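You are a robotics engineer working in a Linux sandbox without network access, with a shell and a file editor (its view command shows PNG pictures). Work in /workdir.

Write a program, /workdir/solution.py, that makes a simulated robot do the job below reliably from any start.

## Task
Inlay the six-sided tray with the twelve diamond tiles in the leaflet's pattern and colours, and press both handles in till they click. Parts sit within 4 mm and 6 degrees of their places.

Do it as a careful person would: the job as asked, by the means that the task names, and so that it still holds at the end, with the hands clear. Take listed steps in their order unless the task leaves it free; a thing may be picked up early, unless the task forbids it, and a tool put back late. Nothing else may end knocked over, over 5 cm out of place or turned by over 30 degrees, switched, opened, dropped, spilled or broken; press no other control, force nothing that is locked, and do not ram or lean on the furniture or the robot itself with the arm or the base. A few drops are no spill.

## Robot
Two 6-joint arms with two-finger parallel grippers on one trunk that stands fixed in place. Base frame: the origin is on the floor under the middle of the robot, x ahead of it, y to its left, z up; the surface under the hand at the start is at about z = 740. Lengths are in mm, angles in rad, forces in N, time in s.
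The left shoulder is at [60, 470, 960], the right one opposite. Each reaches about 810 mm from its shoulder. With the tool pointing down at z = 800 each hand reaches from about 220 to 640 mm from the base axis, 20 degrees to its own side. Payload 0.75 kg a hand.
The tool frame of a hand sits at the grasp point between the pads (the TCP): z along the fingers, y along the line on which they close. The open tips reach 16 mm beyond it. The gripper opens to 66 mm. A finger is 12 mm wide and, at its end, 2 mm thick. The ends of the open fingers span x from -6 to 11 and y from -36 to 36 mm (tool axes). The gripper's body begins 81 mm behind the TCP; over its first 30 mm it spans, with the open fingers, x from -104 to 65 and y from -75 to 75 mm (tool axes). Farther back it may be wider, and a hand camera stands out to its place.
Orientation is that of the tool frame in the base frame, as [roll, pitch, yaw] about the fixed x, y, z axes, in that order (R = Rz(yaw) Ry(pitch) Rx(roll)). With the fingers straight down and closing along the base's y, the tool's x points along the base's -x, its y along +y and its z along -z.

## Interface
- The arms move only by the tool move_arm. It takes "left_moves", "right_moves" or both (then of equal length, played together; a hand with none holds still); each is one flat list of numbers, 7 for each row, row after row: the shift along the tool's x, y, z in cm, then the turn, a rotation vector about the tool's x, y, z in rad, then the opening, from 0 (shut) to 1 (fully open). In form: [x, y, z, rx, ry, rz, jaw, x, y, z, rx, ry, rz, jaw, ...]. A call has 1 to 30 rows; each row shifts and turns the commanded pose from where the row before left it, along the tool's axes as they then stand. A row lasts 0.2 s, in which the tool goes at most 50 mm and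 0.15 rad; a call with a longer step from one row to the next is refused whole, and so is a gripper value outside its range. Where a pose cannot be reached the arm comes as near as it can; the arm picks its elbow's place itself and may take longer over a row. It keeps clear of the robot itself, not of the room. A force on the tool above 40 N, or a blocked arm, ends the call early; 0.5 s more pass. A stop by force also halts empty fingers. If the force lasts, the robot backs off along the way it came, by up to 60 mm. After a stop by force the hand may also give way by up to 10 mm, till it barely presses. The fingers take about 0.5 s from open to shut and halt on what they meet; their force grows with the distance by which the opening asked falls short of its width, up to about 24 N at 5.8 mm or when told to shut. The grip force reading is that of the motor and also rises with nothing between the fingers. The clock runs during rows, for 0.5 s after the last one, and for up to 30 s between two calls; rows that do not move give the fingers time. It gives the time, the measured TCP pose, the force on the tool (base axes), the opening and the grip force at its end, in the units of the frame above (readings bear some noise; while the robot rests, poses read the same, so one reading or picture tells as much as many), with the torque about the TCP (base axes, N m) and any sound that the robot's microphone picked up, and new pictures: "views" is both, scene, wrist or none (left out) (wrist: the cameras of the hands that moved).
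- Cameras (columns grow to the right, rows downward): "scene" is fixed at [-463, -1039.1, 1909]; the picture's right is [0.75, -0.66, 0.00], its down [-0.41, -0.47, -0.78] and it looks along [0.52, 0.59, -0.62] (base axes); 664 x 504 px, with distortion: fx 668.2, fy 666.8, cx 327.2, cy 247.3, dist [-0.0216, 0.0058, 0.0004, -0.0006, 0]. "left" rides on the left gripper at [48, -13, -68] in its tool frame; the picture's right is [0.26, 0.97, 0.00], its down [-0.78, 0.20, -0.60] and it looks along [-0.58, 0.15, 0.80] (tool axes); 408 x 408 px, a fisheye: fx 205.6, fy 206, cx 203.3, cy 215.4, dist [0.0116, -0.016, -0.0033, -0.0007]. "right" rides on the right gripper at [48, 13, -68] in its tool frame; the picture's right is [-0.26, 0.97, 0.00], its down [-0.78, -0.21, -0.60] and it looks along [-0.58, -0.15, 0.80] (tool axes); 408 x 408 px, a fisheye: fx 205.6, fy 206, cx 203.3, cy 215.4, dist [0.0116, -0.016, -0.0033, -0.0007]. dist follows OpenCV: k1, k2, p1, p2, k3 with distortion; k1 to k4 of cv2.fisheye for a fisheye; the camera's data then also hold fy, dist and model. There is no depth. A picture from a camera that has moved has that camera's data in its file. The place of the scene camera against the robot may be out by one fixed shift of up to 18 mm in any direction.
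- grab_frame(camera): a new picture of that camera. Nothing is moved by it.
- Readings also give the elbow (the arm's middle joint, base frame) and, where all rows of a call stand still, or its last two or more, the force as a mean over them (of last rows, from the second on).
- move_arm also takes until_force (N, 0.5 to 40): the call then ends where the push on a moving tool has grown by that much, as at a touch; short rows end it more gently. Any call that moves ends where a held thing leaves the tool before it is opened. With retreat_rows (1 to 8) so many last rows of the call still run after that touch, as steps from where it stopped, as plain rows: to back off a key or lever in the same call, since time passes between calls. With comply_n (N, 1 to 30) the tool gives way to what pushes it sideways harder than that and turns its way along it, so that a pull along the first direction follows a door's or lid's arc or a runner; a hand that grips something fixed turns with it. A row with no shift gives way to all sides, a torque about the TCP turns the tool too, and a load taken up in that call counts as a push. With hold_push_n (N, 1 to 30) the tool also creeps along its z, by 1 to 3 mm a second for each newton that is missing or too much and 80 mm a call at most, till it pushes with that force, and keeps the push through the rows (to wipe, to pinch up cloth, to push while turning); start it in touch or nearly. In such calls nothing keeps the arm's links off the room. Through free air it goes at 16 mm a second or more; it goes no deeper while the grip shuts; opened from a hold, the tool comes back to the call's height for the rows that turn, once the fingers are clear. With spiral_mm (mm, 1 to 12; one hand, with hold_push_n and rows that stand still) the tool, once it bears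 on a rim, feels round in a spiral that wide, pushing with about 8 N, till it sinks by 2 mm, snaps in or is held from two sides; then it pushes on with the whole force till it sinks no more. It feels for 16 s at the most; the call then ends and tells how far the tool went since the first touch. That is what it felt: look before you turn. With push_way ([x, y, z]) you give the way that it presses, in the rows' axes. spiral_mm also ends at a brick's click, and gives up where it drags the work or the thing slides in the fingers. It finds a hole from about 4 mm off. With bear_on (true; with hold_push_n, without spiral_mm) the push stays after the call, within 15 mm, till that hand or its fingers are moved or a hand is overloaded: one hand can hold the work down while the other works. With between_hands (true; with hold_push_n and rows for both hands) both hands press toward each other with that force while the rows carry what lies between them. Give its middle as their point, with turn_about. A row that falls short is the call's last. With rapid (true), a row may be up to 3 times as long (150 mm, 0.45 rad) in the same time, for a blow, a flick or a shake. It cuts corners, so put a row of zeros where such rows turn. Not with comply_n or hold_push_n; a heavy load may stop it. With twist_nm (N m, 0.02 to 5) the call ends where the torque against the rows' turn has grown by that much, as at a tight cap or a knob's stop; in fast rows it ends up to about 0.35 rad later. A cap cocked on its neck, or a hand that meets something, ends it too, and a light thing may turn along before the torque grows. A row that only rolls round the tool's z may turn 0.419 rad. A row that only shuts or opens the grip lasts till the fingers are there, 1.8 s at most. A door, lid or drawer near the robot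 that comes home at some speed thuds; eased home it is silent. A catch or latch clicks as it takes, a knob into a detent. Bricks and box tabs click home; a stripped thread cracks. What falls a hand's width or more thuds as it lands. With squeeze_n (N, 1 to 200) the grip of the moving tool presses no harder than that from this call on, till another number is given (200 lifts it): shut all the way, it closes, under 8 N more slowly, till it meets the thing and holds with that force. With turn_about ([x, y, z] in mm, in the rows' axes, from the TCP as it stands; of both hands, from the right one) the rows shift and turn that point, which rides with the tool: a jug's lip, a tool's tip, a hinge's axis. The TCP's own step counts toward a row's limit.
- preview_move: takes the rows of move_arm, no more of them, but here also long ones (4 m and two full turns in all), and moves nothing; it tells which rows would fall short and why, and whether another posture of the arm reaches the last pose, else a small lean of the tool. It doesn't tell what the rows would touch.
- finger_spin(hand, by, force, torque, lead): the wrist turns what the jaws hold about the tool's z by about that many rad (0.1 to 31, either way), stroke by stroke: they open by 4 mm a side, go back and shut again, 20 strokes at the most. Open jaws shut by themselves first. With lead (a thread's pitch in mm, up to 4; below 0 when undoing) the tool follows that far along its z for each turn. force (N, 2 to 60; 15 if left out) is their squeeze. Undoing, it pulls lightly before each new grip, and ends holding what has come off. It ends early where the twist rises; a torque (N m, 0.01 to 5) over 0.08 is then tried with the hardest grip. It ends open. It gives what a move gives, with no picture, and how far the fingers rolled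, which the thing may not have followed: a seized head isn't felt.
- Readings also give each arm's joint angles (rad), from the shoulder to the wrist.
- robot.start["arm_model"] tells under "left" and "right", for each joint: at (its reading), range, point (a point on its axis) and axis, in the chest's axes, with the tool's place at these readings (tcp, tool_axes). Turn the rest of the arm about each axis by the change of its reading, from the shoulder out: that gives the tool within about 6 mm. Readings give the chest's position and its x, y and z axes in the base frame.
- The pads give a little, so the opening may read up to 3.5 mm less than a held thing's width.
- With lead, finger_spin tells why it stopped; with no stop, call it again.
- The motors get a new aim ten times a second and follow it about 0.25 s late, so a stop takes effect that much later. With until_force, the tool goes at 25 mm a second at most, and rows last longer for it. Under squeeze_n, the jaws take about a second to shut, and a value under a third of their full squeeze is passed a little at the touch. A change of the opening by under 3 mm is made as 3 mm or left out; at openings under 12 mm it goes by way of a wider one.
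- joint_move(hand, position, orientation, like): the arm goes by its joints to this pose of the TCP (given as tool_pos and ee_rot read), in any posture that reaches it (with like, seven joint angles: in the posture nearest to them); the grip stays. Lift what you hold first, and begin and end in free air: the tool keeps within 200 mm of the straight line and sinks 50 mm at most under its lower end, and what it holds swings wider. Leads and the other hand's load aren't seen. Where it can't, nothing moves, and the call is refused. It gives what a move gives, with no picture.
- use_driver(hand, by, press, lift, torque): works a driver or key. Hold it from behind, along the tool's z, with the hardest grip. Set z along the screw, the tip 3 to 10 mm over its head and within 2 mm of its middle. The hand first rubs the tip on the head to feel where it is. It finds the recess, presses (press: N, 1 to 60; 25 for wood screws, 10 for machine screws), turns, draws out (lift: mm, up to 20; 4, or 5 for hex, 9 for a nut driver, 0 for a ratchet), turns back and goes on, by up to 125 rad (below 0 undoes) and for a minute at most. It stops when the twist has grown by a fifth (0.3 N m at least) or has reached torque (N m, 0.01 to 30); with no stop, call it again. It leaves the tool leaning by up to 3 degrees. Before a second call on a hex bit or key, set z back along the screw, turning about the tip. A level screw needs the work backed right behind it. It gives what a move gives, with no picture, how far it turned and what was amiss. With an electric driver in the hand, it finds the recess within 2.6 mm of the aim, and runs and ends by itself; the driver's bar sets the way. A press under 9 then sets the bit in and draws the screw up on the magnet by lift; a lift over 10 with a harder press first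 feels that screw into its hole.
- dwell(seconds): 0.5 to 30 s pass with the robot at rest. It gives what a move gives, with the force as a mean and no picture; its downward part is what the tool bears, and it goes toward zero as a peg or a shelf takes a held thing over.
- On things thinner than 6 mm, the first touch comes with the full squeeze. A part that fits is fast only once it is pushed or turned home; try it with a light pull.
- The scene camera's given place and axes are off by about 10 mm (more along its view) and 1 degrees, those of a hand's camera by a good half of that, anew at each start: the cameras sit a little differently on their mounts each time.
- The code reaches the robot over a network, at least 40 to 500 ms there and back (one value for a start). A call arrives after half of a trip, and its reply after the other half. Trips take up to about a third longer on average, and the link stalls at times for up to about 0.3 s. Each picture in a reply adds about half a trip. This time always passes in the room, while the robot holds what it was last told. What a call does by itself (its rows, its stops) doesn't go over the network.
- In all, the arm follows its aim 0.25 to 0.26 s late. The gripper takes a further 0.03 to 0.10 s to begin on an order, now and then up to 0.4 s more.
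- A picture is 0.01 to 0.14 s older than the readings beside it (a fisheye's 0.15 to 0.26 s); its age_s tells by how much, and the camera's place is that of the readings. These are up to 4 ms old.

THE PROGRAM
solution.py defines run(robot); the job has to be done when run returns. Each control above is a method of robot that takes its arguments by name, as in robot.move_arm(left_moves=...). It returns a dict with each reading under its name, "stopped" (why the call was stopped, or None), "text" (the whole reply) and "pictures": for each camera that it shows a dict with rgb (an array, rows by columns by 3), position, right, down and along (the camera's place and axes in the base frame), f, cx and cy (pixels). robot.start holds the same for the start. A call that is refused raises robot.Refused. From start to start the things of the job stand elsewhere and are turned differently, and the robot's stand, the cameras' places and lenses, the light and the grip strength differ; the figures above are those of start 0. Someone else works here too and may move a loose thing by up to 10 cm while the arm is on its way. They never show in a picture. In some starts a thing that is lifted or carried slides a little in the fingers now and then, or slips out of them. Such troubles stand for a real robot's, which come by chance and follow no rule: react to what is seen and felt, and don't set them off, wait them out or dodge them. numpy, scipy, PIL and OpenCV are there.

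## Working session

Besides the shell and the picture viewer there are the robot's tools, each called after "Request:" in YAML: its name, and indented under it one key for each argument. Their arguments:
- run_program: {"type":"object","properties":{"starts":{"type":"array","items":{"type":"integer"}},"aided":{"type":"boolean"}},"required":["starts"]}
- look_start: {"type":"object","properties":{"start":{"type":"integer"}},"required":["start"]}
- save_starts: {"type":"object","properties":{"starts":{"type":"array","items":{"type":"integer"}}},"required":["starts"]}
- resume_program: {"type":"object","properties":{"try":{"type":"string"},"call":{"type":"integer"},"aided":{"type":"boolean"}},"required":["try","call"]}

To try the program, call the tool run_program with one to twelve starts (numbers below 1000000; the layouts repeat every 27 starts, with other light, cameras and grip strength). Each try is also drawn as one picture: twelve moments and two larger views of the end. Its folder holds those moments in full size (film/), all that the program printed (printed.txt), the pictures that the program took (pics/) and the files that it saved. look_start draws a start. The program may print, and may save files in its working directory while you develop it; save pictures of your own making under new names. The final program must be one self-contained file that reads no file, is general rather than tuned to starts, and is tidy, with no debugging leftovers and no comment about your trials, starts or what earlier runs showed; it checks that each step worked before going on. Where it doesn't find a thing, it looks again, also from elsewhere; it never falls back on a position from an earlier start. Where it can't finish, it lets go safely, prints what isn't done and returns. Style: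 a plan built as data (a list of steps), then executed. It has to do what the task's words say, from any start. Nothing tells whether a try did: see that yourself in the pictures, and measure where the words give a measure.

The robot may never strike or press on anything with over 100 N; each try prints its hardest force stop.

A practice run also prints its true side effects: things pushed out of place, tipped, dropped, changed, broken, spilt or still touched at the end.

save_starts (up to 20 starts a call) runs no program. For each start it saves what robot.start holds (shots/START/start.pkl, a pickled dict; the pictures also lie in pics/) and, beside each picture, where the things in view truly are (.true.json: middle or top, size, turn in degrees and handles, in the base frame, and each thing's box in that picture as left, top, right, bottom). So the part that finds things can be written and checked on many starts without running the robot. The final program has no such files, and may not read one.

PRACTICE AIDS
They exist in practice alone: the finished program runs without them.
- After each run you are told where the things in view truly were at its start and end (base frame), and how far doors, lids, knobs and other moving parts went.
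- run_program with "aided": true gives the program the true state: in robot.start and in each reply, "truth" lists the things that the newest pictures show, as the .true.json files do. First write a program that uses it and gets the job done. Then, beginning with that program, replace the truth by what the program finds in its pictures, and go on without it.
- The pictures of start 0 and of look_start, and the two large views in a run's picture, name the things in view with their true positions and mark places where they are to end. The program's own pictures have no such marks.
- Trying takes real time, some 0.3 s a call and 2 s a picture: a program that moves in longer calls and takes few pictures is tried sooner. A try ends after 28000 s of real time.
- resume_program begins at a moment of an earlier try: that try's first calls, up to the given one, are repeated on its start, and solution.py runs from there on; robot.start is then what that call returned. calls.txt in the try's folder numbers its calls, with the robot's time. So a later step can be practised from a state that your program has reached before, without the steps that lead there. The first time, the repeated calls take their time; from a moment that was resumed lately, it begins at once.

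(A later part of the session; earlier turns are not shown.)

Request:
run_program:
  starts: [55,67,71,77,78,79,80,54,63,64,60,58]
  aided: true

```text
start 55: the program ran to its end; ended at 1243 s after 585 calls; force stops 0; side effects: none; picture: runs/034_start55/film.png
truly, at the start (base frame, mm): cream diamond tile middle [411.0, 244.0, 761.0], turned 55.0 degrees; cream diamond tile middle [626.0, -207.0, 761.0], turned -95.0 degrees; cream diamond tile middle [548.0, 377.0, 761.0], turned -88.0 degrees; cream diamond tile middle [548.0, -327.0, 761.0], turned -93.0 degrees; green diamond tile middle [538.0, -207.0, 761.0], turned -95.0 degrees; green diamond tile middle [626.0, 257.0, 761.0], turned -88.0 degrees; green diamond tile middle [636.0, -327.0, 761.0], turned -93.0 degrees; green diamond tile middle [460.0, 377.0, 761.0], turned -86.0 degrees; blue diamond tile middle [636.0, 377.0, 761.0], turned -88.0 degrees; blue diamond tile middle [418.0, -55.0, 761.0], turned 86.0 degrees; blue diamond tile middle [538.0, 257.0, 761.0], turned -86.0 degrees; blue diamond tile middle [441.0, -339.0, 761.0], turned -10.0 degrees; brass handle middle [741.0, 281.0, 762.0], turned 125.0 degrees; brass handle middle [708.0, -196.0, 762.0], turned -155.0 degrees; inlay carrying board middle [575.0, 25.0, 753.0], turned -90.0 degrees; six-sided tray middle [595.0, 25.0, 765.0], turned -90.0 degrees
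truly, at the end (base frame, mm): cream diamond tile middle [680.0, 23.0, 769.0], turned -90.0 degrees; cream diamond tile middle [597.0, -24.0, 769.0], turned -90.0 degrees; cream diamond tile middle [515.0, 24.0, 769.0], turned 90.0 degrees; cream diamond tile middle [598.0, 72.0, 769.0], turned 90.0 degrees; green diamond tile middle [639.0, -49.0, 769.0], turned -150.0 degrees; green diamond tile middle [557.0, 96.0, 769.0], turned -150.0 degrees; green diamond tile middle [556.0, 0.0, 769.0], turned 30.0 degrees; green diamond tile middle [639.0, 48.0, 769.0], turned 30.0 degrees; blue diamond tile middle [639.0, 0.0, 769.0], turned 150.0 degrees; blue diamond tile middle [556.0, -49.0, 769.0], turned -30.0 degrees; blue diamond tile middle [639.0, 97.0, 769.0], turned 150.0 degrees; blue diamond tile middle [556.0, 48.0, 769.0], turned 150.0 degrees; brass handle middle [600.0, 148.0, 789.0], turned 90.0 degrees; brass handle middle [599.0, -101.0, 789.0], turned -90.0 degrees
DONE []

start 67: the program ran to its end; ended at 1388 s after 587 calls; force stops 0; side effects: none; picture: runs/034_start67/film.png
truly, at the start (base frame, mm): cream diamond tile middle [350.0, 307.0, 761.0], turned -86.0 degrees; cream diamond tile middle [558.0, -193.0, 761.0], turned -105.0 degrees; cream diamond tile middle [448.0, 427.0, 761.0], turned -88.0 degrees; cream diamond tile middle [448.0, -277.0, 761.0], turned -93.0 degrees; green diamond tile middle [438.0, -157.0, 761.0], turned -95.0 degrees; green diamond tile middle [541.0, 336.0, 761.0], turned -85.0 degrees; green diamond tile middle [543.0, -357.0, 761.0], turned 97.0 degrees; green diamond tile middle [328.0, 483.0, 761.0], turned -114.0 degrees; blue diamond tile middle [560.0, 489.0,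 761.0], turned 89.0 degrees; blue diamond tile middle [350.0, -157.0, 761.0], turned -93.0 degrees; blue diamond tile middle [438.0, 307.0, 761.0], turned -86.0 degrees; blue diamond tile middle [360.0, -277.0, 761.0], turned -95.0 degrees; brass handle middle [659.0, 374.0, 757.0], turned 0.0 degrees; brass handle middle [713.0, -263.0, 747.0], turned 7.0 degrees; six-sided tray middle [495.0, 75.0, 765.0], turned -90.0 degrees; inlay carrying board middle [475.0, 75.0, 753.0], turned -90.0 degrees
truly, at the end (base frame, mm): cream diamond tile middle [580.0, 76.0, 769.0], turned 90.0 degrees; cream diamond tile middle [497.0, 26.0, 769.0], turned -90.0 degrees; cream diamond tile middle [411.0, 75.0, 769.0], turned 90.0 degrees; cream diamond tile middle [497.0, 123.0, 769.0], turned -90.0 degrees; green diamond tile middle [538.0, 2.0, 769.0], turned -150.0 degrees; green diamond tile middle [452.0, 148.0, 769.0], turned -150.0 degrees; green diamond tile middle [454.0, 50.0, 769.0], turned -149.0 degrees; green diamond tile middle [538.0, 100.0, 769.0], turned 30.0 degrees; blue diamond tile middle [454.0, 2.0, 769.0], turned -30.0 degrees; blue diamond tile middle [539.0, 52.0, 769.0], turned -30.0 degrees; blue diamond tile middle [538.0, 149.0, 769.0], turned -30.0 degrees; blue diamond tile middle [454.0, 100.0, 769.0], turned 150.0 degrees; brass handle middle [496.0, -49.0, 789.0], turned -90.0 degrees; brass handle middle [495.0, 200.0, 789.0], turned -90.0 degrees
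DONE []

start 71: the program ran to its end; ended at 1443 s after 655 calls; force stops 0; side effects: none; picture: runs/034_start71/film.png
truly, at the start (base frame, mm): cream diamond tile middle [310.0, 94.0, 761.0], turned -79.0 degrees; cream diamond tile middle [526.0, -307.0, 761.0], turned -95.0 degrees; cream diamond tile middle [448.0, 277.0, 761.0], turned -88.0 degrees; cream diamond tile middle [448.0, -427.0, 761.0], turned -93.0 degrees; green diamond tile middle [438.0, -307.0, 761.0], turned -95.0 degrees; green diamond tile middle [526.0, 157.0, 761.0], turned -88.0 degrees; green diamond tile middle [536.0, -427.0, 761.0], turned -93.0 degrees; green diamond tile middle [318.0, 219.0, 761.0], turned -101.0 degrees; blue diamond tile middle [536.0, 277.0, 761.0], turned -88.0 degrees; blue diamond tile middle [326.0, -296.0, 761.0], turned 45.0 degrees; blue diamond tile middle [428.0, 144.0, 761.0], turned 114.0 degrees; blue diamond tile middle [355.0, -491.0, 761.0], turned 77.0 degrees; brass handle middle [691.0, 207.0, 747.0], turned 171.0 degrees; brass handle middle [660.0, -369.0, 756.0], turned 8.0 degrees; six-sided tray middle [495.0, -75.0, 765.0], turned -90.0 degrees; inlay carrying board middle [475.0, -75.0, 753.0], turned -90.0 degrees
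truly, at the end (base frame, mm): cream diamond tile middle [496.0, -27.0, 769.0], turned -90.0 degrees; cream diamond tile middle [411.0, -76.0, 769.0], turned -90.0 degrees; cream diamond tile middle [496.0, -125.0, 769.0], turned 90.0 degrees; cream diamond tile middle [580.0, -74.0, 769.0], turned 91.0 degrees; green diamond tile middle [452.0, -3.0, 769.0], turned -150.0 degrees; green diamond tile middle [454.0, -100.0, 769.0], turned -150.0 degrees; green diamond tile middle [538.0, -148.0, 769.0], turned 31.0 degrees; green diamond tile middle [538.0, -51.0, 769.0], turned 31.0 degrees; blue diamond tile middle [455.0, -51.0, 769.0], turned 150.0 degrees; blue diamond tile middle [454.0, -149.0, 769.0], turned 151.0 degrees; blue diamond tile middle [537.0, -2.0, 769.0], turned 150.0 degrees; blue diamond tile middle [538.0, -99.0, 769.0], turned -29.0 degrees; brass handle middle [494.0, 49.0, 789.0], turned 91.0 degrees; brass handle middle [496.0, -200.0, 789.0], turned -89.0 degrees
press the right handle in: a move was stopped: stopped in row 5 (right hand): the held thing left the tool; the commanded pose is now the measured one
DONE []

start 77: the program ran to its end; ended at 1290 s after 615 calls; force stops 0; side effects: none; picture: runs/034_start77/film.png
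truly, at the start (base frame, mm): cream diamond tile middle [350.0, 207.0, 761.0], turned -86.0 degrees; cream diamond tile middle [526.0, -257.0, 761.0], turned -95.0 degrees; cream diamond tile middle [506.0, 355.0, 761.0], turned 140.0 degrees; cream diamond tile middle [663.0, -308.0, 757.0], turned 137.0 degrees; green diamond tile middle [438.0, -257.0, 761.0], turned -95.0 degrees; green diamond tile middle [526.0, 207.0, 761.0], turned -88.0 degrees; green diamond tile middle [536.0, -377.0, 761.0], turned -93.0 degrees; green diamond tile middle [360.0, 327.0, 761.0], turned -86.0 degrees; blue diamond tile middle [634.0, 401.0, 761.0], turned 104.0 degrees; blue diamond tile middle [325.0, -254.0, 761.0], turned 122.0 degrees; blue diamond tile middle [438.0, 207.0, 761.0], turned -86.0 degrees; blue diamond tile middle [446.0, -412.0, 761.0], turned -78.0 degrees; brass handle middle [649.0, 227.0, 757.0], turned 63.0 degrees; brass handle middle [623.0, -420.0, 762.0], turned -59.0 degrees; six-sided tray middle [495.0, -25.0, 765.0], turned -90.0 degrees; inlay carrying board middle [475.0, -25.0, 753.0], turned -90.0 degrees
truly, at the end (base frame, mm): cream diamond tile middle [579.0, -25.0, 769.0], turned -90.0 degrees; cream diamond tile middle [410.0, -26.0, 769.0], turned -90.0 degrees; cream diamond tile middle [495.0, 23.0, 769.0], turned 91.0 degrees; cream diamond tile middle [496.0, -74.0, 769.0], turned -90.0 degrees; green diamond tile middle [537.0, -1.0, 769.0], turned 30.0 degrees; green diamond tile middle [452.0, -50.0, 769.0], turned -151.0 degrees; green diamond tile middle [538.0, -98.0, 769.0], turned 30.0 degrees; green diamond tile middle [452.0, 48.0, 769.0], turned -150.0 degrees; blue diamond tile middle [453.0, -1.0, 769.0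], turned -29.0 degrees; blue diamond tile middle [537.0, -49.0, 769.0], turned -30.0 degrees; blue diamond tile middle [536.0, 48.0, 769.0], turned -30.0 degrees; blue diamond tile middle [452.0, -99.0, 769.0], turned 150.0 degrees; brass handle middle [495.0, -150.0, 789.0], turned -90.0 degrees; brass handle middle [494.0, 99.0, 789.0], turned 90.0 degrees
DONE []

start 78: the program ran to its end; ended at 1366 s after 567 calls; force stops 0; side effects: none; picture: runs/034_start78/film.png
truly, at the start (base frame, mm): cream diamond tile middle [409.0, 155.0, 761.0], turned -99.0 degrees; cream diamond tile middle [626.0, -257.0, 761.0], turned -95.0 degrees; cream diamond tile middle [548.0, 327.0, 761.0], turned -88.0 degrees; cream diamond tile middle [548.0, -377.0, 761.0], turned -93.0 degrees; green diamond tile middle [538.0, -257.0, 761.0], turned -95.0 degrees; green diamond tile middle [626.0, 207.0, 761.0], turned -88.0 degrees; green diamond tile middle [636.0, -377.0, 761.0], turned -93.0 degrees; green diamond tile middle [455.0, 410.0, 760.0], turned -102.0 degrees; blue diamond tile middle [636.0, 327.0, 761.0], turned -88.0 degrees; blue diamond tile middle [428.0, -234.0, 761.0], turned -114.0 degrees; blue diamond tile middle [538.0, 207.0, 761.0], turned -86.0 degrees; blue diamond tile middle [439.0, -418.0, 761.0], turned -41.0 degrees; brass handle middle [710.0, 305.0, 781.0], turned 0.0 degrees; brass handle middle [727.0, -416.0, 762.0], turned -64.0 degrees; inlay carrying board middle [575.0, -25.0, 753.0], turned -90.0 degrees; six-sided tray middle [595.0, -25.0, 765.0], turned -90.0 degrees
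truly, at the end (base frame, mm): cream diamond tile middle [597.0, -73.0, 769.0], turned -90.0 degrees; cream diamond tile middle [679.0, -24.0, 769.0], turned -90.0 degrees; cream diamond tile middle [596.0, 23.0, 769.0], turned 90.0 degrees; cream diamond tile middle [514.0, -26.0, 769.0], turned 90.0 degrees; green diamond tile middle [638.0, -98.0, 769.0], turned 31.0 degrees; green diamond tile middle [555.0, 47.0, 769.0], turned 30.0 degrees; green diamond tile middle [638.0, -1.0, 769.0], turned 31.0 degrees; green diamond tile middle [555.0, -49.0, 769.0], turned 30.0 degrees; blue diamond tile middle [555.0, -1.0, 769.0], turned 150.0 degrees; blue diamond tile middle [556.0, -97.0, 769.0], turned -30.0 degrees; blue diamond tile middle [637.0, 49.0, 769.0], turned -30.0 degrees; blue diamond tile middle [638.0, -49.0, 769.0], turned 150.0 degrees; brass handle middle [597.0, 99.0, 789.0], turned -90.0 degrees; brass handle middle [599.0, -149.0, 789.0], turned -90.0 degrees
DONE []

start 79: the program ran to its end; ended at 1948 s after 899 calls; force stops 0; side effects: none; picture: runs/034_start79/film.png
truly, at the start (base frame, mm): cream diamond tile middle [368.0, 178.0, 761.0], turned -39.0 degrees; cream diamond tile middle [643.0, -281.0, 761.0], turned -28.0 degrees; cream diamond tile middle [366.0, 2.0, 761.0], turned 98.0 degrees; cream diamond tile middle [475.0, -489.0, 761.0], turned 10.0 degrees; green diamond tile middle [483.0, -364.0, 761.0], turned -90.0 degrees; green diamond tile middle [500.0, 313.0, 761.0], turned -67.0 degrees; green diamond tile middle [595.0, -493.0, 761.0], turned -108.0 degrees; green diamond tile middle [374.0, 346.0, 761.0], turned 74.0 degrees; blue diamond tile middle [586.0, 142.0, 761.0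], turned 102.0 degrees; blue diamond tile middle [358.0, -281.0, 761.0], turned -71.0 degrees; blue diamond tile middle [479.0, 140.0, 761.0], turned -107.0 degrees; blue diamond tile middle [366.0, -434.0, 761.0], turned 66.0 degrees; brass handle middle [687.0, 343.0, 753.0], turned 52.0 degrees; brass handle middle [692.0, -510.0, 753.0], turned -31.0 degrees; six-sided tray middle [545.0, -75.0, 765.0], turned -90.0 degrees; inlay carrying board middle [525.0, -75.0, 753.0], turned -90.0 degrees
truly, at the end (base frame, mm): cream diamond tile middle [552.0, -22.0, 769.0], turned 90.0 degrees; cream diamond tile middle [635.0, -70.0, 769.0], turned 90.0 degrees; cream diamond tile middle [552.0, -119.0, 769.0], turned 90.0 degrees; cream diamond tile middle [469.0, -70.0, 769.0], turned -90.0 degrees; green diamond tile middle [510.0, 2.0, 769.0], turned -150.0 degrees; green diamond tile middle [593.0, -46.0, 769.0], turned 30.0 degrees; green diamond tile middle [593.0, -143.0, 769.0], turned 30.0 degrees; green diamond tile middle [510.0, -95.0, 769.0], turned -150.0 degrees; blue diamond tile middle [510.0, -46.0, 769.0], turned 150.0 degrees; blue diamond tile middle [510.0, -143.0, 769.0], turned 150.0 degrees; blue diamond tile middle [593.0, 3.0, 769.0], turned 150.0 degrees; blue diamond tile middle [593.0, -95.0, 769.0], turned 150.0 degrees; brass handle middle [553.0, 54.0, 789.0], turned 90.0 degrees; brass handle middle [553.0, -194.0, 789.0], turned -90.0 degrees
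lay the tile at 90 degrees: a move was stopped: stopped in row 21 (left hand): the held thing left the tool; the commanded pose is now the measured one
press the left handle in: the handle has turned too far in the fingers
press the left handle in: a handle has gone from its place
DONE []

start 80: the program ran to its end; ended at 1362 s after 599 calls; force stops 0; side effects: none; picture: runs/034_start80/film.png
truly, at the start (base frame, mm): cream diamond tile middle [350.0, 207.0, 761.0], turned -86.0 degrees; cream diamond tile middle [526.0, -257.0, 761.0], turned -95.0 degrees; cream diamond tile middle [448.0, 327.0, 761.0], turned -88.0 degrees; cream diamond tile middle [448.0, -377.0, 761.0], turned -93.0 degrees; green diamond tile middle [438.0, -257.0, 761.0], turned -95.0 degrees; green diamond tile middle [526.0, 207.0, 761.0], turned -88.0 degrees; green diamond tile middle [548.0, -389.0, 761.0], turned 71.0 degrees; green diamond tile middle [360.0, 327.0, 761.0], turned -86.0 degrees; blue diamond tile middle [536.0, 327.0, 761.0], turned -88.0 degrees; blue diamond tile middle [329.0, -298.0, 761.0], turned -68.0 degrees; blue diamond tile middle [436.0, 188.0, 761.0], turned 109.0 degrees; blue diamond tile middle [338.0, -421.0, 761.0], turned 162.0 degrees; brass handle middle [664.0, 335.0, 754.0], turned 6.0 degrees; brass handle middle [646.0, -407.0, 758.0], turned 56.0 degrees; six-sided tray middle [495.0, -25.0, 765.0], turned -90.0 degrees; inlay carrying board middle [475.0, -25.0, 753.0], turned -90.0 degrees
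truly, at the end (base frame, mm): cream diamond tile middle [494.0, -74.0, 769.0], turned 89.0 degrees; cream diamond tile middle [580.0, -26.0, 769.0], turned -91.0 degrees; cream diamond tile middle [496.0, 24.0, 769.0], turned 89.0 degrees; cream diamond tile middle [411.0, -23.0, 769.0], turned 89.0 degrees; green diamond tile middle [536.0, -99.0, 769.0], turned 29.0 degrees; green diamond tile middle [454.0, 49.0, 769.0], turned 29.0 degrees; green diamond tile middle [537.0, -1.0, 769.0], turned -151.0 degrees; green diamond tile middle [452.0, -50.0, 769.0], turned 28.0 degrees; blue diamond tile middle [539.0, 47.0, 769.0], turned 149.0 degrees; blue diamond tile middle [451.0, -98.0, 769.0], turned 149.0 degrees; blue diamond tile middle [454.0, 1.0, 769.0], turned -31.0 degrees; blue diamond tile middle [538.0, -50.0, 769.0], turned -31.0 degrees; brass handle middle [497.0, 99.0, 789.0], turned 89.0 degrees; brass handle middle [493.0, -150.0, 789.0], turned -91.0 degrees
lay the tile at 180 degrees: a move was stopped: stopped in row 30 (right hand): the held thing left the tool; the commanded pose is now the measured one
press the left handle in: a pose is beyond the left arm's reach
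press the left handle in: a pose is beyond the left arm's reach
DONE []

start 54: the program ran to its end; ended at 1267 s after 623 calls; force stops 0; side effects: none; picture: runs/034_start54/film.png
truly, at the start (base frame, mm): cream diamond tile middle [373.0, 282.0, 761.0], turned -39.0 degrees; cream diamond tile middle [622.0, -187.0, 761.0], turned 108.0 degrees; cream diamond tile middle [498.0, 377.0, 761.0], turned -88.0 degrees; cream diamond tile middle [498.0, -327.0, 761.0], turned -93.0 degrees; green diamond tile middle [488.0, -207.0, 761.0], turned -95.0 degrees; green diamond tile middle [576.0, 257.0, 761.0], turned -88.0 degrees; green diamond tile middle [601.0, -372.0, 761.0], turned 160.0 degrees; green diamond tile middle [378.0, 438.0, 761.0], turned -128.0 degrees; blue diamond tile middle [586.0, 377.0, 761.0], turned -88.0 degrees; blue diamond tile middle [394.0, -186.0, 761.0], turned 77.0 degrees; blue diamond tile middle [488.0, 257.0, 761.0], turned -86.0 degrees; blue diamond tile middle [381.0, -381.0, 761.0], turned 27.0 degrees; brass handle middle [698.0, 417.0, 762.0], turned -156.0 degrees; brass handle middle [714.0, -334.0, 753.0], turned 0.0 degrees; six-sided tray middle [545.0, 25.0, 765.0], turned -90.0 degrees; inlay carrying board middle [525.0, 25.0, 753.0], turned -90.0 degrees
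truly, at the end (base frame, mm): cream diamond tile middle [630.0, 26.0, 769.0], turned 90.0 degrees; cream diamond tile middle [547.0, 74.0, 769.0], turned 90.0 degrees; cream diamond tile middle [464.0, 25.0, 769.0], turned 90.0 degrees; cream diamond tile middle [547.0, -23.0, 769.0], turned 90.0 degrees; green diamond tile middle [588.0, -48.0, 769.0], turned -150.0 degrees; green diamond tile middle [505.0, 98.0, 769.0], turned -150.0 degrees; green diamond tile middle [506.0, 1.0, 769.0], turned -150.0 degrees; green diamond tile middle [588.0, 50.0, 769.0], turned 30.0 degrees; blue diamond tile middle [588.0, 99.0, 769.0], turned 150.0 degrees; blue diamond tile middle [506.0, -47.0, 769.0], turned 150.0 degrees; blue diamond tile middle [588.0, 2.0, 769.0], turned 150.0 degrees; blue diamond tile middle [506.0, 50.0, 769.0], turned -30.0 degrees; brass handle middle [548.0, 150.0, 789.0], turned 90.0 degrees; brass handle middle [549.0, -99.0, 789.0], turned -90.0 degrees
DONE []

start 63: the program ran to its end; ended at 1336 s after 619 calls; force stops 0; side effects: none; picture: runs/034_start63/film.png
truly, at the start (base frame, mm): cream diamond tile middle [309.0, 265.0, 761.0], turned -69.0 degrees; cream diamond tile middle [540.0, -144.0, 761.0], turned 153.0 degrees; cream diamond tile middle [448.0, 427.0, 761.0], turned -88.0 degrees; cream diamond tile middle [448.0, -277.0, 761.0], turned -93.0 degrees; green diamond tile middle [438.0, -157.0, 761.0], turned -95.0 degrees; green diamond tile middle [526.0, 307.0, 761.0], turned -88.0 degrees; green diamond tile middle [536.0, -277.0, 761.0], turned -93.0 degrees; green diamond tile middle [324.0, 468.0, 761.0], turned 33.0 degrees; blue diamond tile middle [550.0, 470.0, 761.0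], turned -25.0 degrees; blue diamond tile middle [350.0, -157.0, 761.0], turned -93.0 degrees; blue diamond tile middle [438.0, 307.0, 761.0], turned -86.0 degrees; blue diamond tile middle [355.0, -326.0, 761.0], turned -112.0 degrees; brass handle middle [621.0, 323.0, 762.0], turned -87.0 degrees; brass handle middle [631.0, -300.0, 762.0], turned -40.0 degrees; six-sided tray middle [495.0, 75.0, 765.0], turned -90.0 degrees; inlay carrying board middle [475.0, 75.0, 753.0], turned -90.0 degrees
truly, at the end (base frame, mm): cream diamond tile middle [578.0, 77.0, 769.0], turned 90.0 degrees; cream diamond tile middle [496.0, 28.0, 769.0], turned 90.0 degrees; cream diamond tile middle [410.0, 76.0, 769.0], turned 90.0 degrees; cream diamond tile middle [495.0, 125.0, 769.0], turned -90.0 degrees; green diamond tile middle [537.0, 3.0, 769.0], turned -150.0 degrees; green diamond tile middle [452.0, 149.0, 769.0], turned -150.0 degrees; green diamond tile middle [454.0, 51.0, 769.0], turned 30.0 degrees; green diamond tile middle [537.0, 101.0, 769.0], turned -150.0 degrees; blue diamond tile middle [537.0, 149.0, 769.0], turned -30.0 degrees; blue diamond tile middle [537.0, 52.0, 769.0], turned -30.0 degrees; blue diamond tile middle [452.0, 3.0, 769.0], turned -30.0 degrees; blue diamond tile middle [451.0, 100.0, 769.0], turned -30.0 degrees; brass handle middle [494.0, 200.0, 789.0], turned 90.0 degrees; brass handle middle [494.0, -49.0, 789.0], turned -90.0 degrees
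press the right handle in: the handle has turned too far in the fingers
DONE []

start 64: the program ran to its end; ended at 1251 s after 537 calls; force stops 0; side effects: none; picture: runs/034_start64/film.png
truly, at the start (base frame, mm): cream diamond tile middle [316.0, 170.0, 761.0], turned -81.0 degrees; cream diamond tile middle [526.0, -257.0, 761.0], turned -95.0 degrees; cream diamond tile middle [448.0, 327.0, 761.0], turned -88.0 degrees; cream diamond tile middle [457.0, -419.0, 761.0], turned -83.0 degrees; green diamond tile middle [438.0, -257.0, 761.0], turned -95.0 degrees; green diamond tile middle [601.0, 199.0, 761.0], turned 177.0 degrees; green diamond tile middle [536.0, -377.0, 761.0], turned -93.0 degrees; green diamond tile middle [342.0, 295.0, 761.0], turned 12.0 degrees; blue diamond tile middle [542.0, 347.0, 761.0], turned -85.0 degrees; blue diamond tile middle [340.0, -215.0, 761.0], turned 16.0 degrees; blue diamond tile middle [312.0, 46.0, 761.0], turned -80.0 degrees; blue diamond tile middle [326.0, -400.0, 761.0], turned -155.0 degrees; brass handle middle [654.0, 350.0, 755.0], turned -58.0 degrees; brass handle middle [610.0, -355.0, 781.0], turned 0.0 degrees; six-sided tray middle [495.0, -25.0, 765.0], turned -90.0 degrees; inlay carrying board middle [475.0, -25.0, 753.0], turned -90.0 degrees
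truly, at the end (base frame, mm): cream diamond tile middle [495.0, -74.0, 769.0], turned -91.0 degrees; cream diamond tile middle [580.0, -26.0, 769.0], turned -91.0 degrees; cream diamond tile middle [497.0, 24.0, 769.0], turned 90.0 degrees; cream diamond tile middle [411.0, -25.0, 769.0], turned 89.0 degrees; green diamond tile middle [538.0, -99.0, 769.0], turned 29.0 degrees; green diamond tile middle [453.0, -49.0, 769.0], turned -150.0 degrees; green diamond tile middle [539.0, -1.0, 769.0], turned 30.0 degrees; green diamond tile middle [454.0, 48.0, 769.0], turned -151.0 degrees; blue diamond tile middle [539.0, 47.0, 769.0], turned 150.0 degrees; blue diamond tile middle [453.0, -98.0, 769.0], turned 149.0 degrees; blue diamond tile middle [454.0, 1.0, 769.0], turned -31.0 degrees; blue diamond tile middle [537.0, -50.0, 769.0], turned -31.0 degrees; brass handle middle [497.0, 99.0, 789.0], turned 90.0 degrees; brass handle middle [495.0, -150.0, 789.0], turned 90.0 degrees
DONE []

start 60: the program ran to its end; ended at 1648 s after 803 calls; force stops 0; side effects: none; picture: runs/034_start60/film.png
truly, at the start (base frame, mm): cream diamond tile middle [323.0, 179.0, 761.0], turned 96.0 degrees; cream diamond tile middle [415.0, -364.0, 761.0], turned 3.0 degrees; cream diamond tile middle [455.0, 353.0, 761.0], turned -104.0 degrees; cream diamond tile middle [456.0, -461.0, 760.0], turned -94.0 degrees; green diamond tile middle [438.0, -257.0, 761.0], turned -95.0 degrees; green diamond tile middle [526.0, 207.0, 761.0], turned -88.0 degrees; green diamond tile middle [578.0, -460.0, 759.0], turned 124.0 degrees; green diamond tile middle [327.0, 302.0, 761.0], turned 152.0 degrees; blue diamond tile middle [536.0, 327.0,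 761.0], turned -88.0 degrees; blue diamond tile middle [328.0, -243.0, 761.0], turned -140.0 degrees; blue diamond tile middle [438.0, 207.0, 761.0], turned -86.0 degrees; blue diamond tile middle [348.0, -464.0, 758.0], turned -117.0 degrees; brass handle middle [711.0, 374.0, 747.0], turned -12.0 degrees; brass handle middle [619.0, -269.0, 762.0], turned -78.0 degrees; six-sided tray middle [495.0, -25.0, 765.0], turned -90.0 degrees; inlay carrying board middle [475.0, -25.0, 753.0], turned -90.0 degrees
truly, at the end (base frame, mm): cream diamond tile middle [496.0, -74.0, 769.0], turned 90.0 degrees; cream diamond tile middle [579.0, -26.0, 769.0], turned -90.0 degrees; cream diamond tile middle [496.0, 23.0, 769.0], turned 90.0 degrees; cream diamond tile middle [410.0, -25.0, 769.0], turned 90.0 degrees; green diamond tile middle [537.0, -99.0, 769.0], turned 30.0 degrees; green diamond tile middle [453.0, 48.0, 769.0], turned 30.0 degrees; green diamond tile middle [538.0, -1.0, 769.0], turned -150.0 degrees; green diamond tile middle [452.0, -50.0, 769.0], turned -150.0 degrees; blue diamond tile middle [452.0, -1.0, 769.0], turned 150.0 degrees; blue diamond tile middle [452.0, -99.0, 769.0], turned -30.0 degrees; blue diamond tile middle [537.0, 48.0, 769.0], turned -30.0 degrees; blue diamond tile middle [538.0, -49.0, 769.0], turned -30.0 degrees; brass handle middle [495.0, 99.0, 789.0], turned -90.0 degrees; brass handle middle [494.0, -150.0, 789.0], turned -90.0 degrees
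lay the tile at -120 degrees: a move was stopped: stopped in row 11 (right hand): the held thing left the tool; the commanded pose is now the measured one
lay the tile at -120 degrees: a move was stopped: stopped in row 18 (right hand): the held thing left the tool; the commanded pose is now the measured one
press the left handle in: the handle has turned too far in the fingers
press the left handle in: a move was stopped: stopped in row 9 (left hand): the held thing left the tool; the commanded pose is now the measured one
DONE []

start 58: the program ran to its end; ended at 1561 s after 705 calls; force stops 0; side effects: none; picture: runs/034_start58/film.png
truly, at the start (base frame, mm): cream diamond tile middle [450.0, 257.0, 761.0], turned -86.0 degrees; cream diamond tile middle [632.0, -190.0, 761.0], turned 89.0 degrees; cream diamond tile middle [548.0, 377.0, 761.0], turned -88.0 degrees; cream diamond tile middle [548.0, -327.0, 761.0], turned -93.0 degrees; green diamond tile middle [538.0, -207.0, 761.0], turned -95.0 degrees; green diamond tile middle [626.0, 257.0, 761.0], turned -88.0 degrees; green diamond tile middle [636.0, -327.0, 761.0], turned -93.0 degrees; green diamond tile middle [453.0, 416.0, 761.0], turned -98.0 degrees; blue diamond tile middle [636.0, 377.0, 761.0], turned -88.0 degrees; blue diamond tile middle [450.0, -207.0, 761.0], turned -93.0 degrees; blue diamond tile middle [540.0, 245.0, 761.0], turned 85.0 degrees; blue diamond tile middle [448.0, -417.0, 756.0], turned -19.0 degrees; brass handle middle [676.0, 395.0, 770.0], turned 48.0 degrees; brass handle middle [695.0, -459.0, 747.0], turned -87.0 degrees; inlay carrying board middle [575.0, 25.0, 753.0], turned -90.0 degrees; six-sided tray middle [595.0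, 25.0, 765.0], turned -90.0 degrees
truly, at the end (base frame, mm): cream diamond tile middle [680.0, 19.0, 769.0], turned -89.0 degrees; cream diamond tile middle [597.0, 66.0, 769.0], turned 91.0 degrees; cream diamond tile middle [514.0, 16.0, 769.0], turned 91.0 degrees; cream diamond tile middle [598.0, -30.0, 769.0], turned 91.0 degrees; green diamond tile middle [639.0, -55.0, 769.0], turned -149.0 degrees; green diamond tile middle [555.0, 89.0, 769.0], turned -149.0 degrees; green diamond tile middle [556.0, -7.0, 769.0], turned 31.0 degrees; green diamond tile middle [639.0, 43.0, 769.0], turned 31.0 degrees; blue diamond tile middle [556.0, 41.0, 769.0], turned 151.0 degrees; blue diamond tile middle [557.0, -55.0, 769.0], turned -29.0 degrees; blue diamond tile middle [637.0, 92.0, 769.0], turned 151.0 degrees; blue diamond tile middle [639.0, -5.0, 769.0], turned -29.0 degrees; brass handle middle [602.0, -107.0, 789.0], turned -89.0 degrees; brass handle middle [597.0, 142.0, 789.0], turned -89.0 degrees
lay the tile at 90 degrees: a move was stopped: stopped in row 9 (right hand): the held thing left the tool; the commanded pose is now the measured one
DONE []
```

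```bash
cd /workdir; ls; cat build.sh; wc -l src/*.py core.py; cat solution.py; grep -n 'log(' src/*.py
```

```text
__pycache__
an1.py
an2.py
an3.py
an4.py
an5.py
an6.py
an7.py
an8.py
build.sh
collect.py
core.py
core_old.py
data.py
dbg.py
dev.py
ed.py
exp_handle.py
fake.py
lib.py
m1.py
mont.py
pics
plot.py
runs
rv.py
shots
show.py
show_old.py
solution.py
src
src_v25
src_v27
src_v30
st.py
start0
t1.py
t10.py
t11.py
t12.py
t13.py
t14.py
t15.py
t16.py
t17.py
t18.py
t19.py
t2.py
t20.py
t21.py
t22.py
t23.py
t24.py
t25.py
t26.py
t27.py
t28.py
t29.py
t3.py
t30.py
t31.py
t32.py
t33.py
t4.py
t5.py
t6.py
t7.py
t8.py
t9.py
tr.py
tr2.py
v
vw.py
z.py
zoom.py
#!/bin/sh
cd /workdir; cat src/*.py > core.py
   115 src/a_geom.py
    56 src/b_kin.py
   322 src/c_shapes.py
   224 src/d_vision.py
   281 src/e_arm.py
   286 src/f_find.py
   340 src/g_bench.py
   197 src/h_plan.py
   546 src/i_job.py
  2367 core.py
  4734 total
import sys; sys.path.insert(0,'/workdir')
from dev import *
run=wrapped(full)
src/d_vision.py:45:        light = np.log(cv2.GaussianBlur(self.rgb, (0, 0), 0.6) + 6)
src/f_find.py:10:    light = cv2.GaussianBlur(np.log(np.mean([view.rgb.mean(2) for view in views], 0) + 10), (0, 0), 1.5)
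src/f_find.py:177:        gap = np.log(view.sample(inner) + 12) - np.log(view.sample(face) + 12)
src/i_job.py:177:            log('HAUL', gone.round(1), forces.round(0).tolist(), misses.round(1).tolist())
src/i_job.py:240:        log('ROOM', round(room, 1), offset(entry, slot_pose(slot))[:2].round(1))
src/i_job.py:271:            log('SINK', round(sunk(), 1), 'of', round(TILE_THICK - lowest(), 1), offset(tile.kept, twin_near(entry, turned))[:2].round(1), (offset(tile.kept, twin_near(entry, turned))[3:] / DEG).round(1))
src/i_job.py:426:            log('STROKE', across, view.n, at.round(1), (at + to_surface).round(1))
```

```bash
cd /workdir; for s in 80 79 60; do echo "== $s"; grep -E '^[0-9]+ +!' runs/034_start$s/log.txt | cut -c1-200; done; cat runs/034_start80/printed.txt | tail -20
```

```text
== 80
221  ! set_tile Trouble('a move was stopped: stopped in row 30 (right hand): the held thing left the tool; the commanded pose is now the measured one')
221 ! lay_tile Trouble('a move was stopped: stopped in row 30 (right hand): the held thing left the tool; the commanded pose is now the measured one')
1006   ! pick Trouble("a pose is beyond the left arm's reach")
1006  ! fetch Trouble("a pose is beyond the left arm's reach")
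1006 ! fit_handle Trouble("a pose is beyond the left arm's reach")
1078   ! pick Trouble("a pose is beyond the left arm's reach")
1078  ! fetch Trouble("a pose is beyond the left arm's reach")
1078 ! fit_handle Trouble("a pose is beyond the left arm's reach")
== 79
937  ! set_tile Trouble('a move was stopped: stopped in row 21 (left hand): the held thing left the tool; the commanded pose is now the measured one')
937 ! lay_tile Trouble('a move was stopped: stopped in row 21 (left hand): the held thing left the tool; the commanded pose is now the measured one')
1475  ! start_peg Trouble('the handle has turned too far in the fingers')
1475 ! fit_handle Trouble('the handle has turned too far in the fingers')
1579   ! pick Trouble('a handle has gone from its place')
1579  ! fetch Trouble('a handle has gone from its place')
1579 ! fit_handle Trouble('a handle has gone from its place')
== 60
428  ! set_tile Trouble('a move was stopped: stopped in row 11 (right hand): the held thing left the tool; the commanded pose is now the measured one')
428 ! lay_tile Trouble('a move was stopped: stopped in row 11 (right hand): the held thing left the tool; the commanded pose is now the measured one')
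543  ! set_tile Trouble('a move was stopped: stopped in row 18 (right hand): the held thing left the tool; the commanded pose is now the measured one')
543 ! lay_tile Trouble('a move was stopped: stopped in row 18 (right hand): the held thing left the tool; the commanded pose is now the measured one')
1253  ! start_peg Trouble('the handle has turned too far in the fingers')
1253 ! fit_handle Trouble('the handle has turned too far in the fingers')
1357   ! pick Trouble('a move was stopped: stopped in row 9 (left hand): the held thing left the tool; the commanded pose is now the measured one')
1357  ! fetch Trouble('a move was stopped: stopped in row 9 (left hand): the held thing left the tool; the commanded pose is now the measured one')
1357 ! fit_handle Trouble('a move was stopped: stopped in row 9 (left hand): the held thing left the tool; the commanded pose is now the measured one')
lay the tile at 180 degrees: a move was stopped: stopped in row 30 (right hand): the held thing left the tool; the commanded pose is now the measured one
press the left handle in: a pose is beyond the left arm's reach
press the left handle in: a pose is beyond the left arm's reach
DONE []
```

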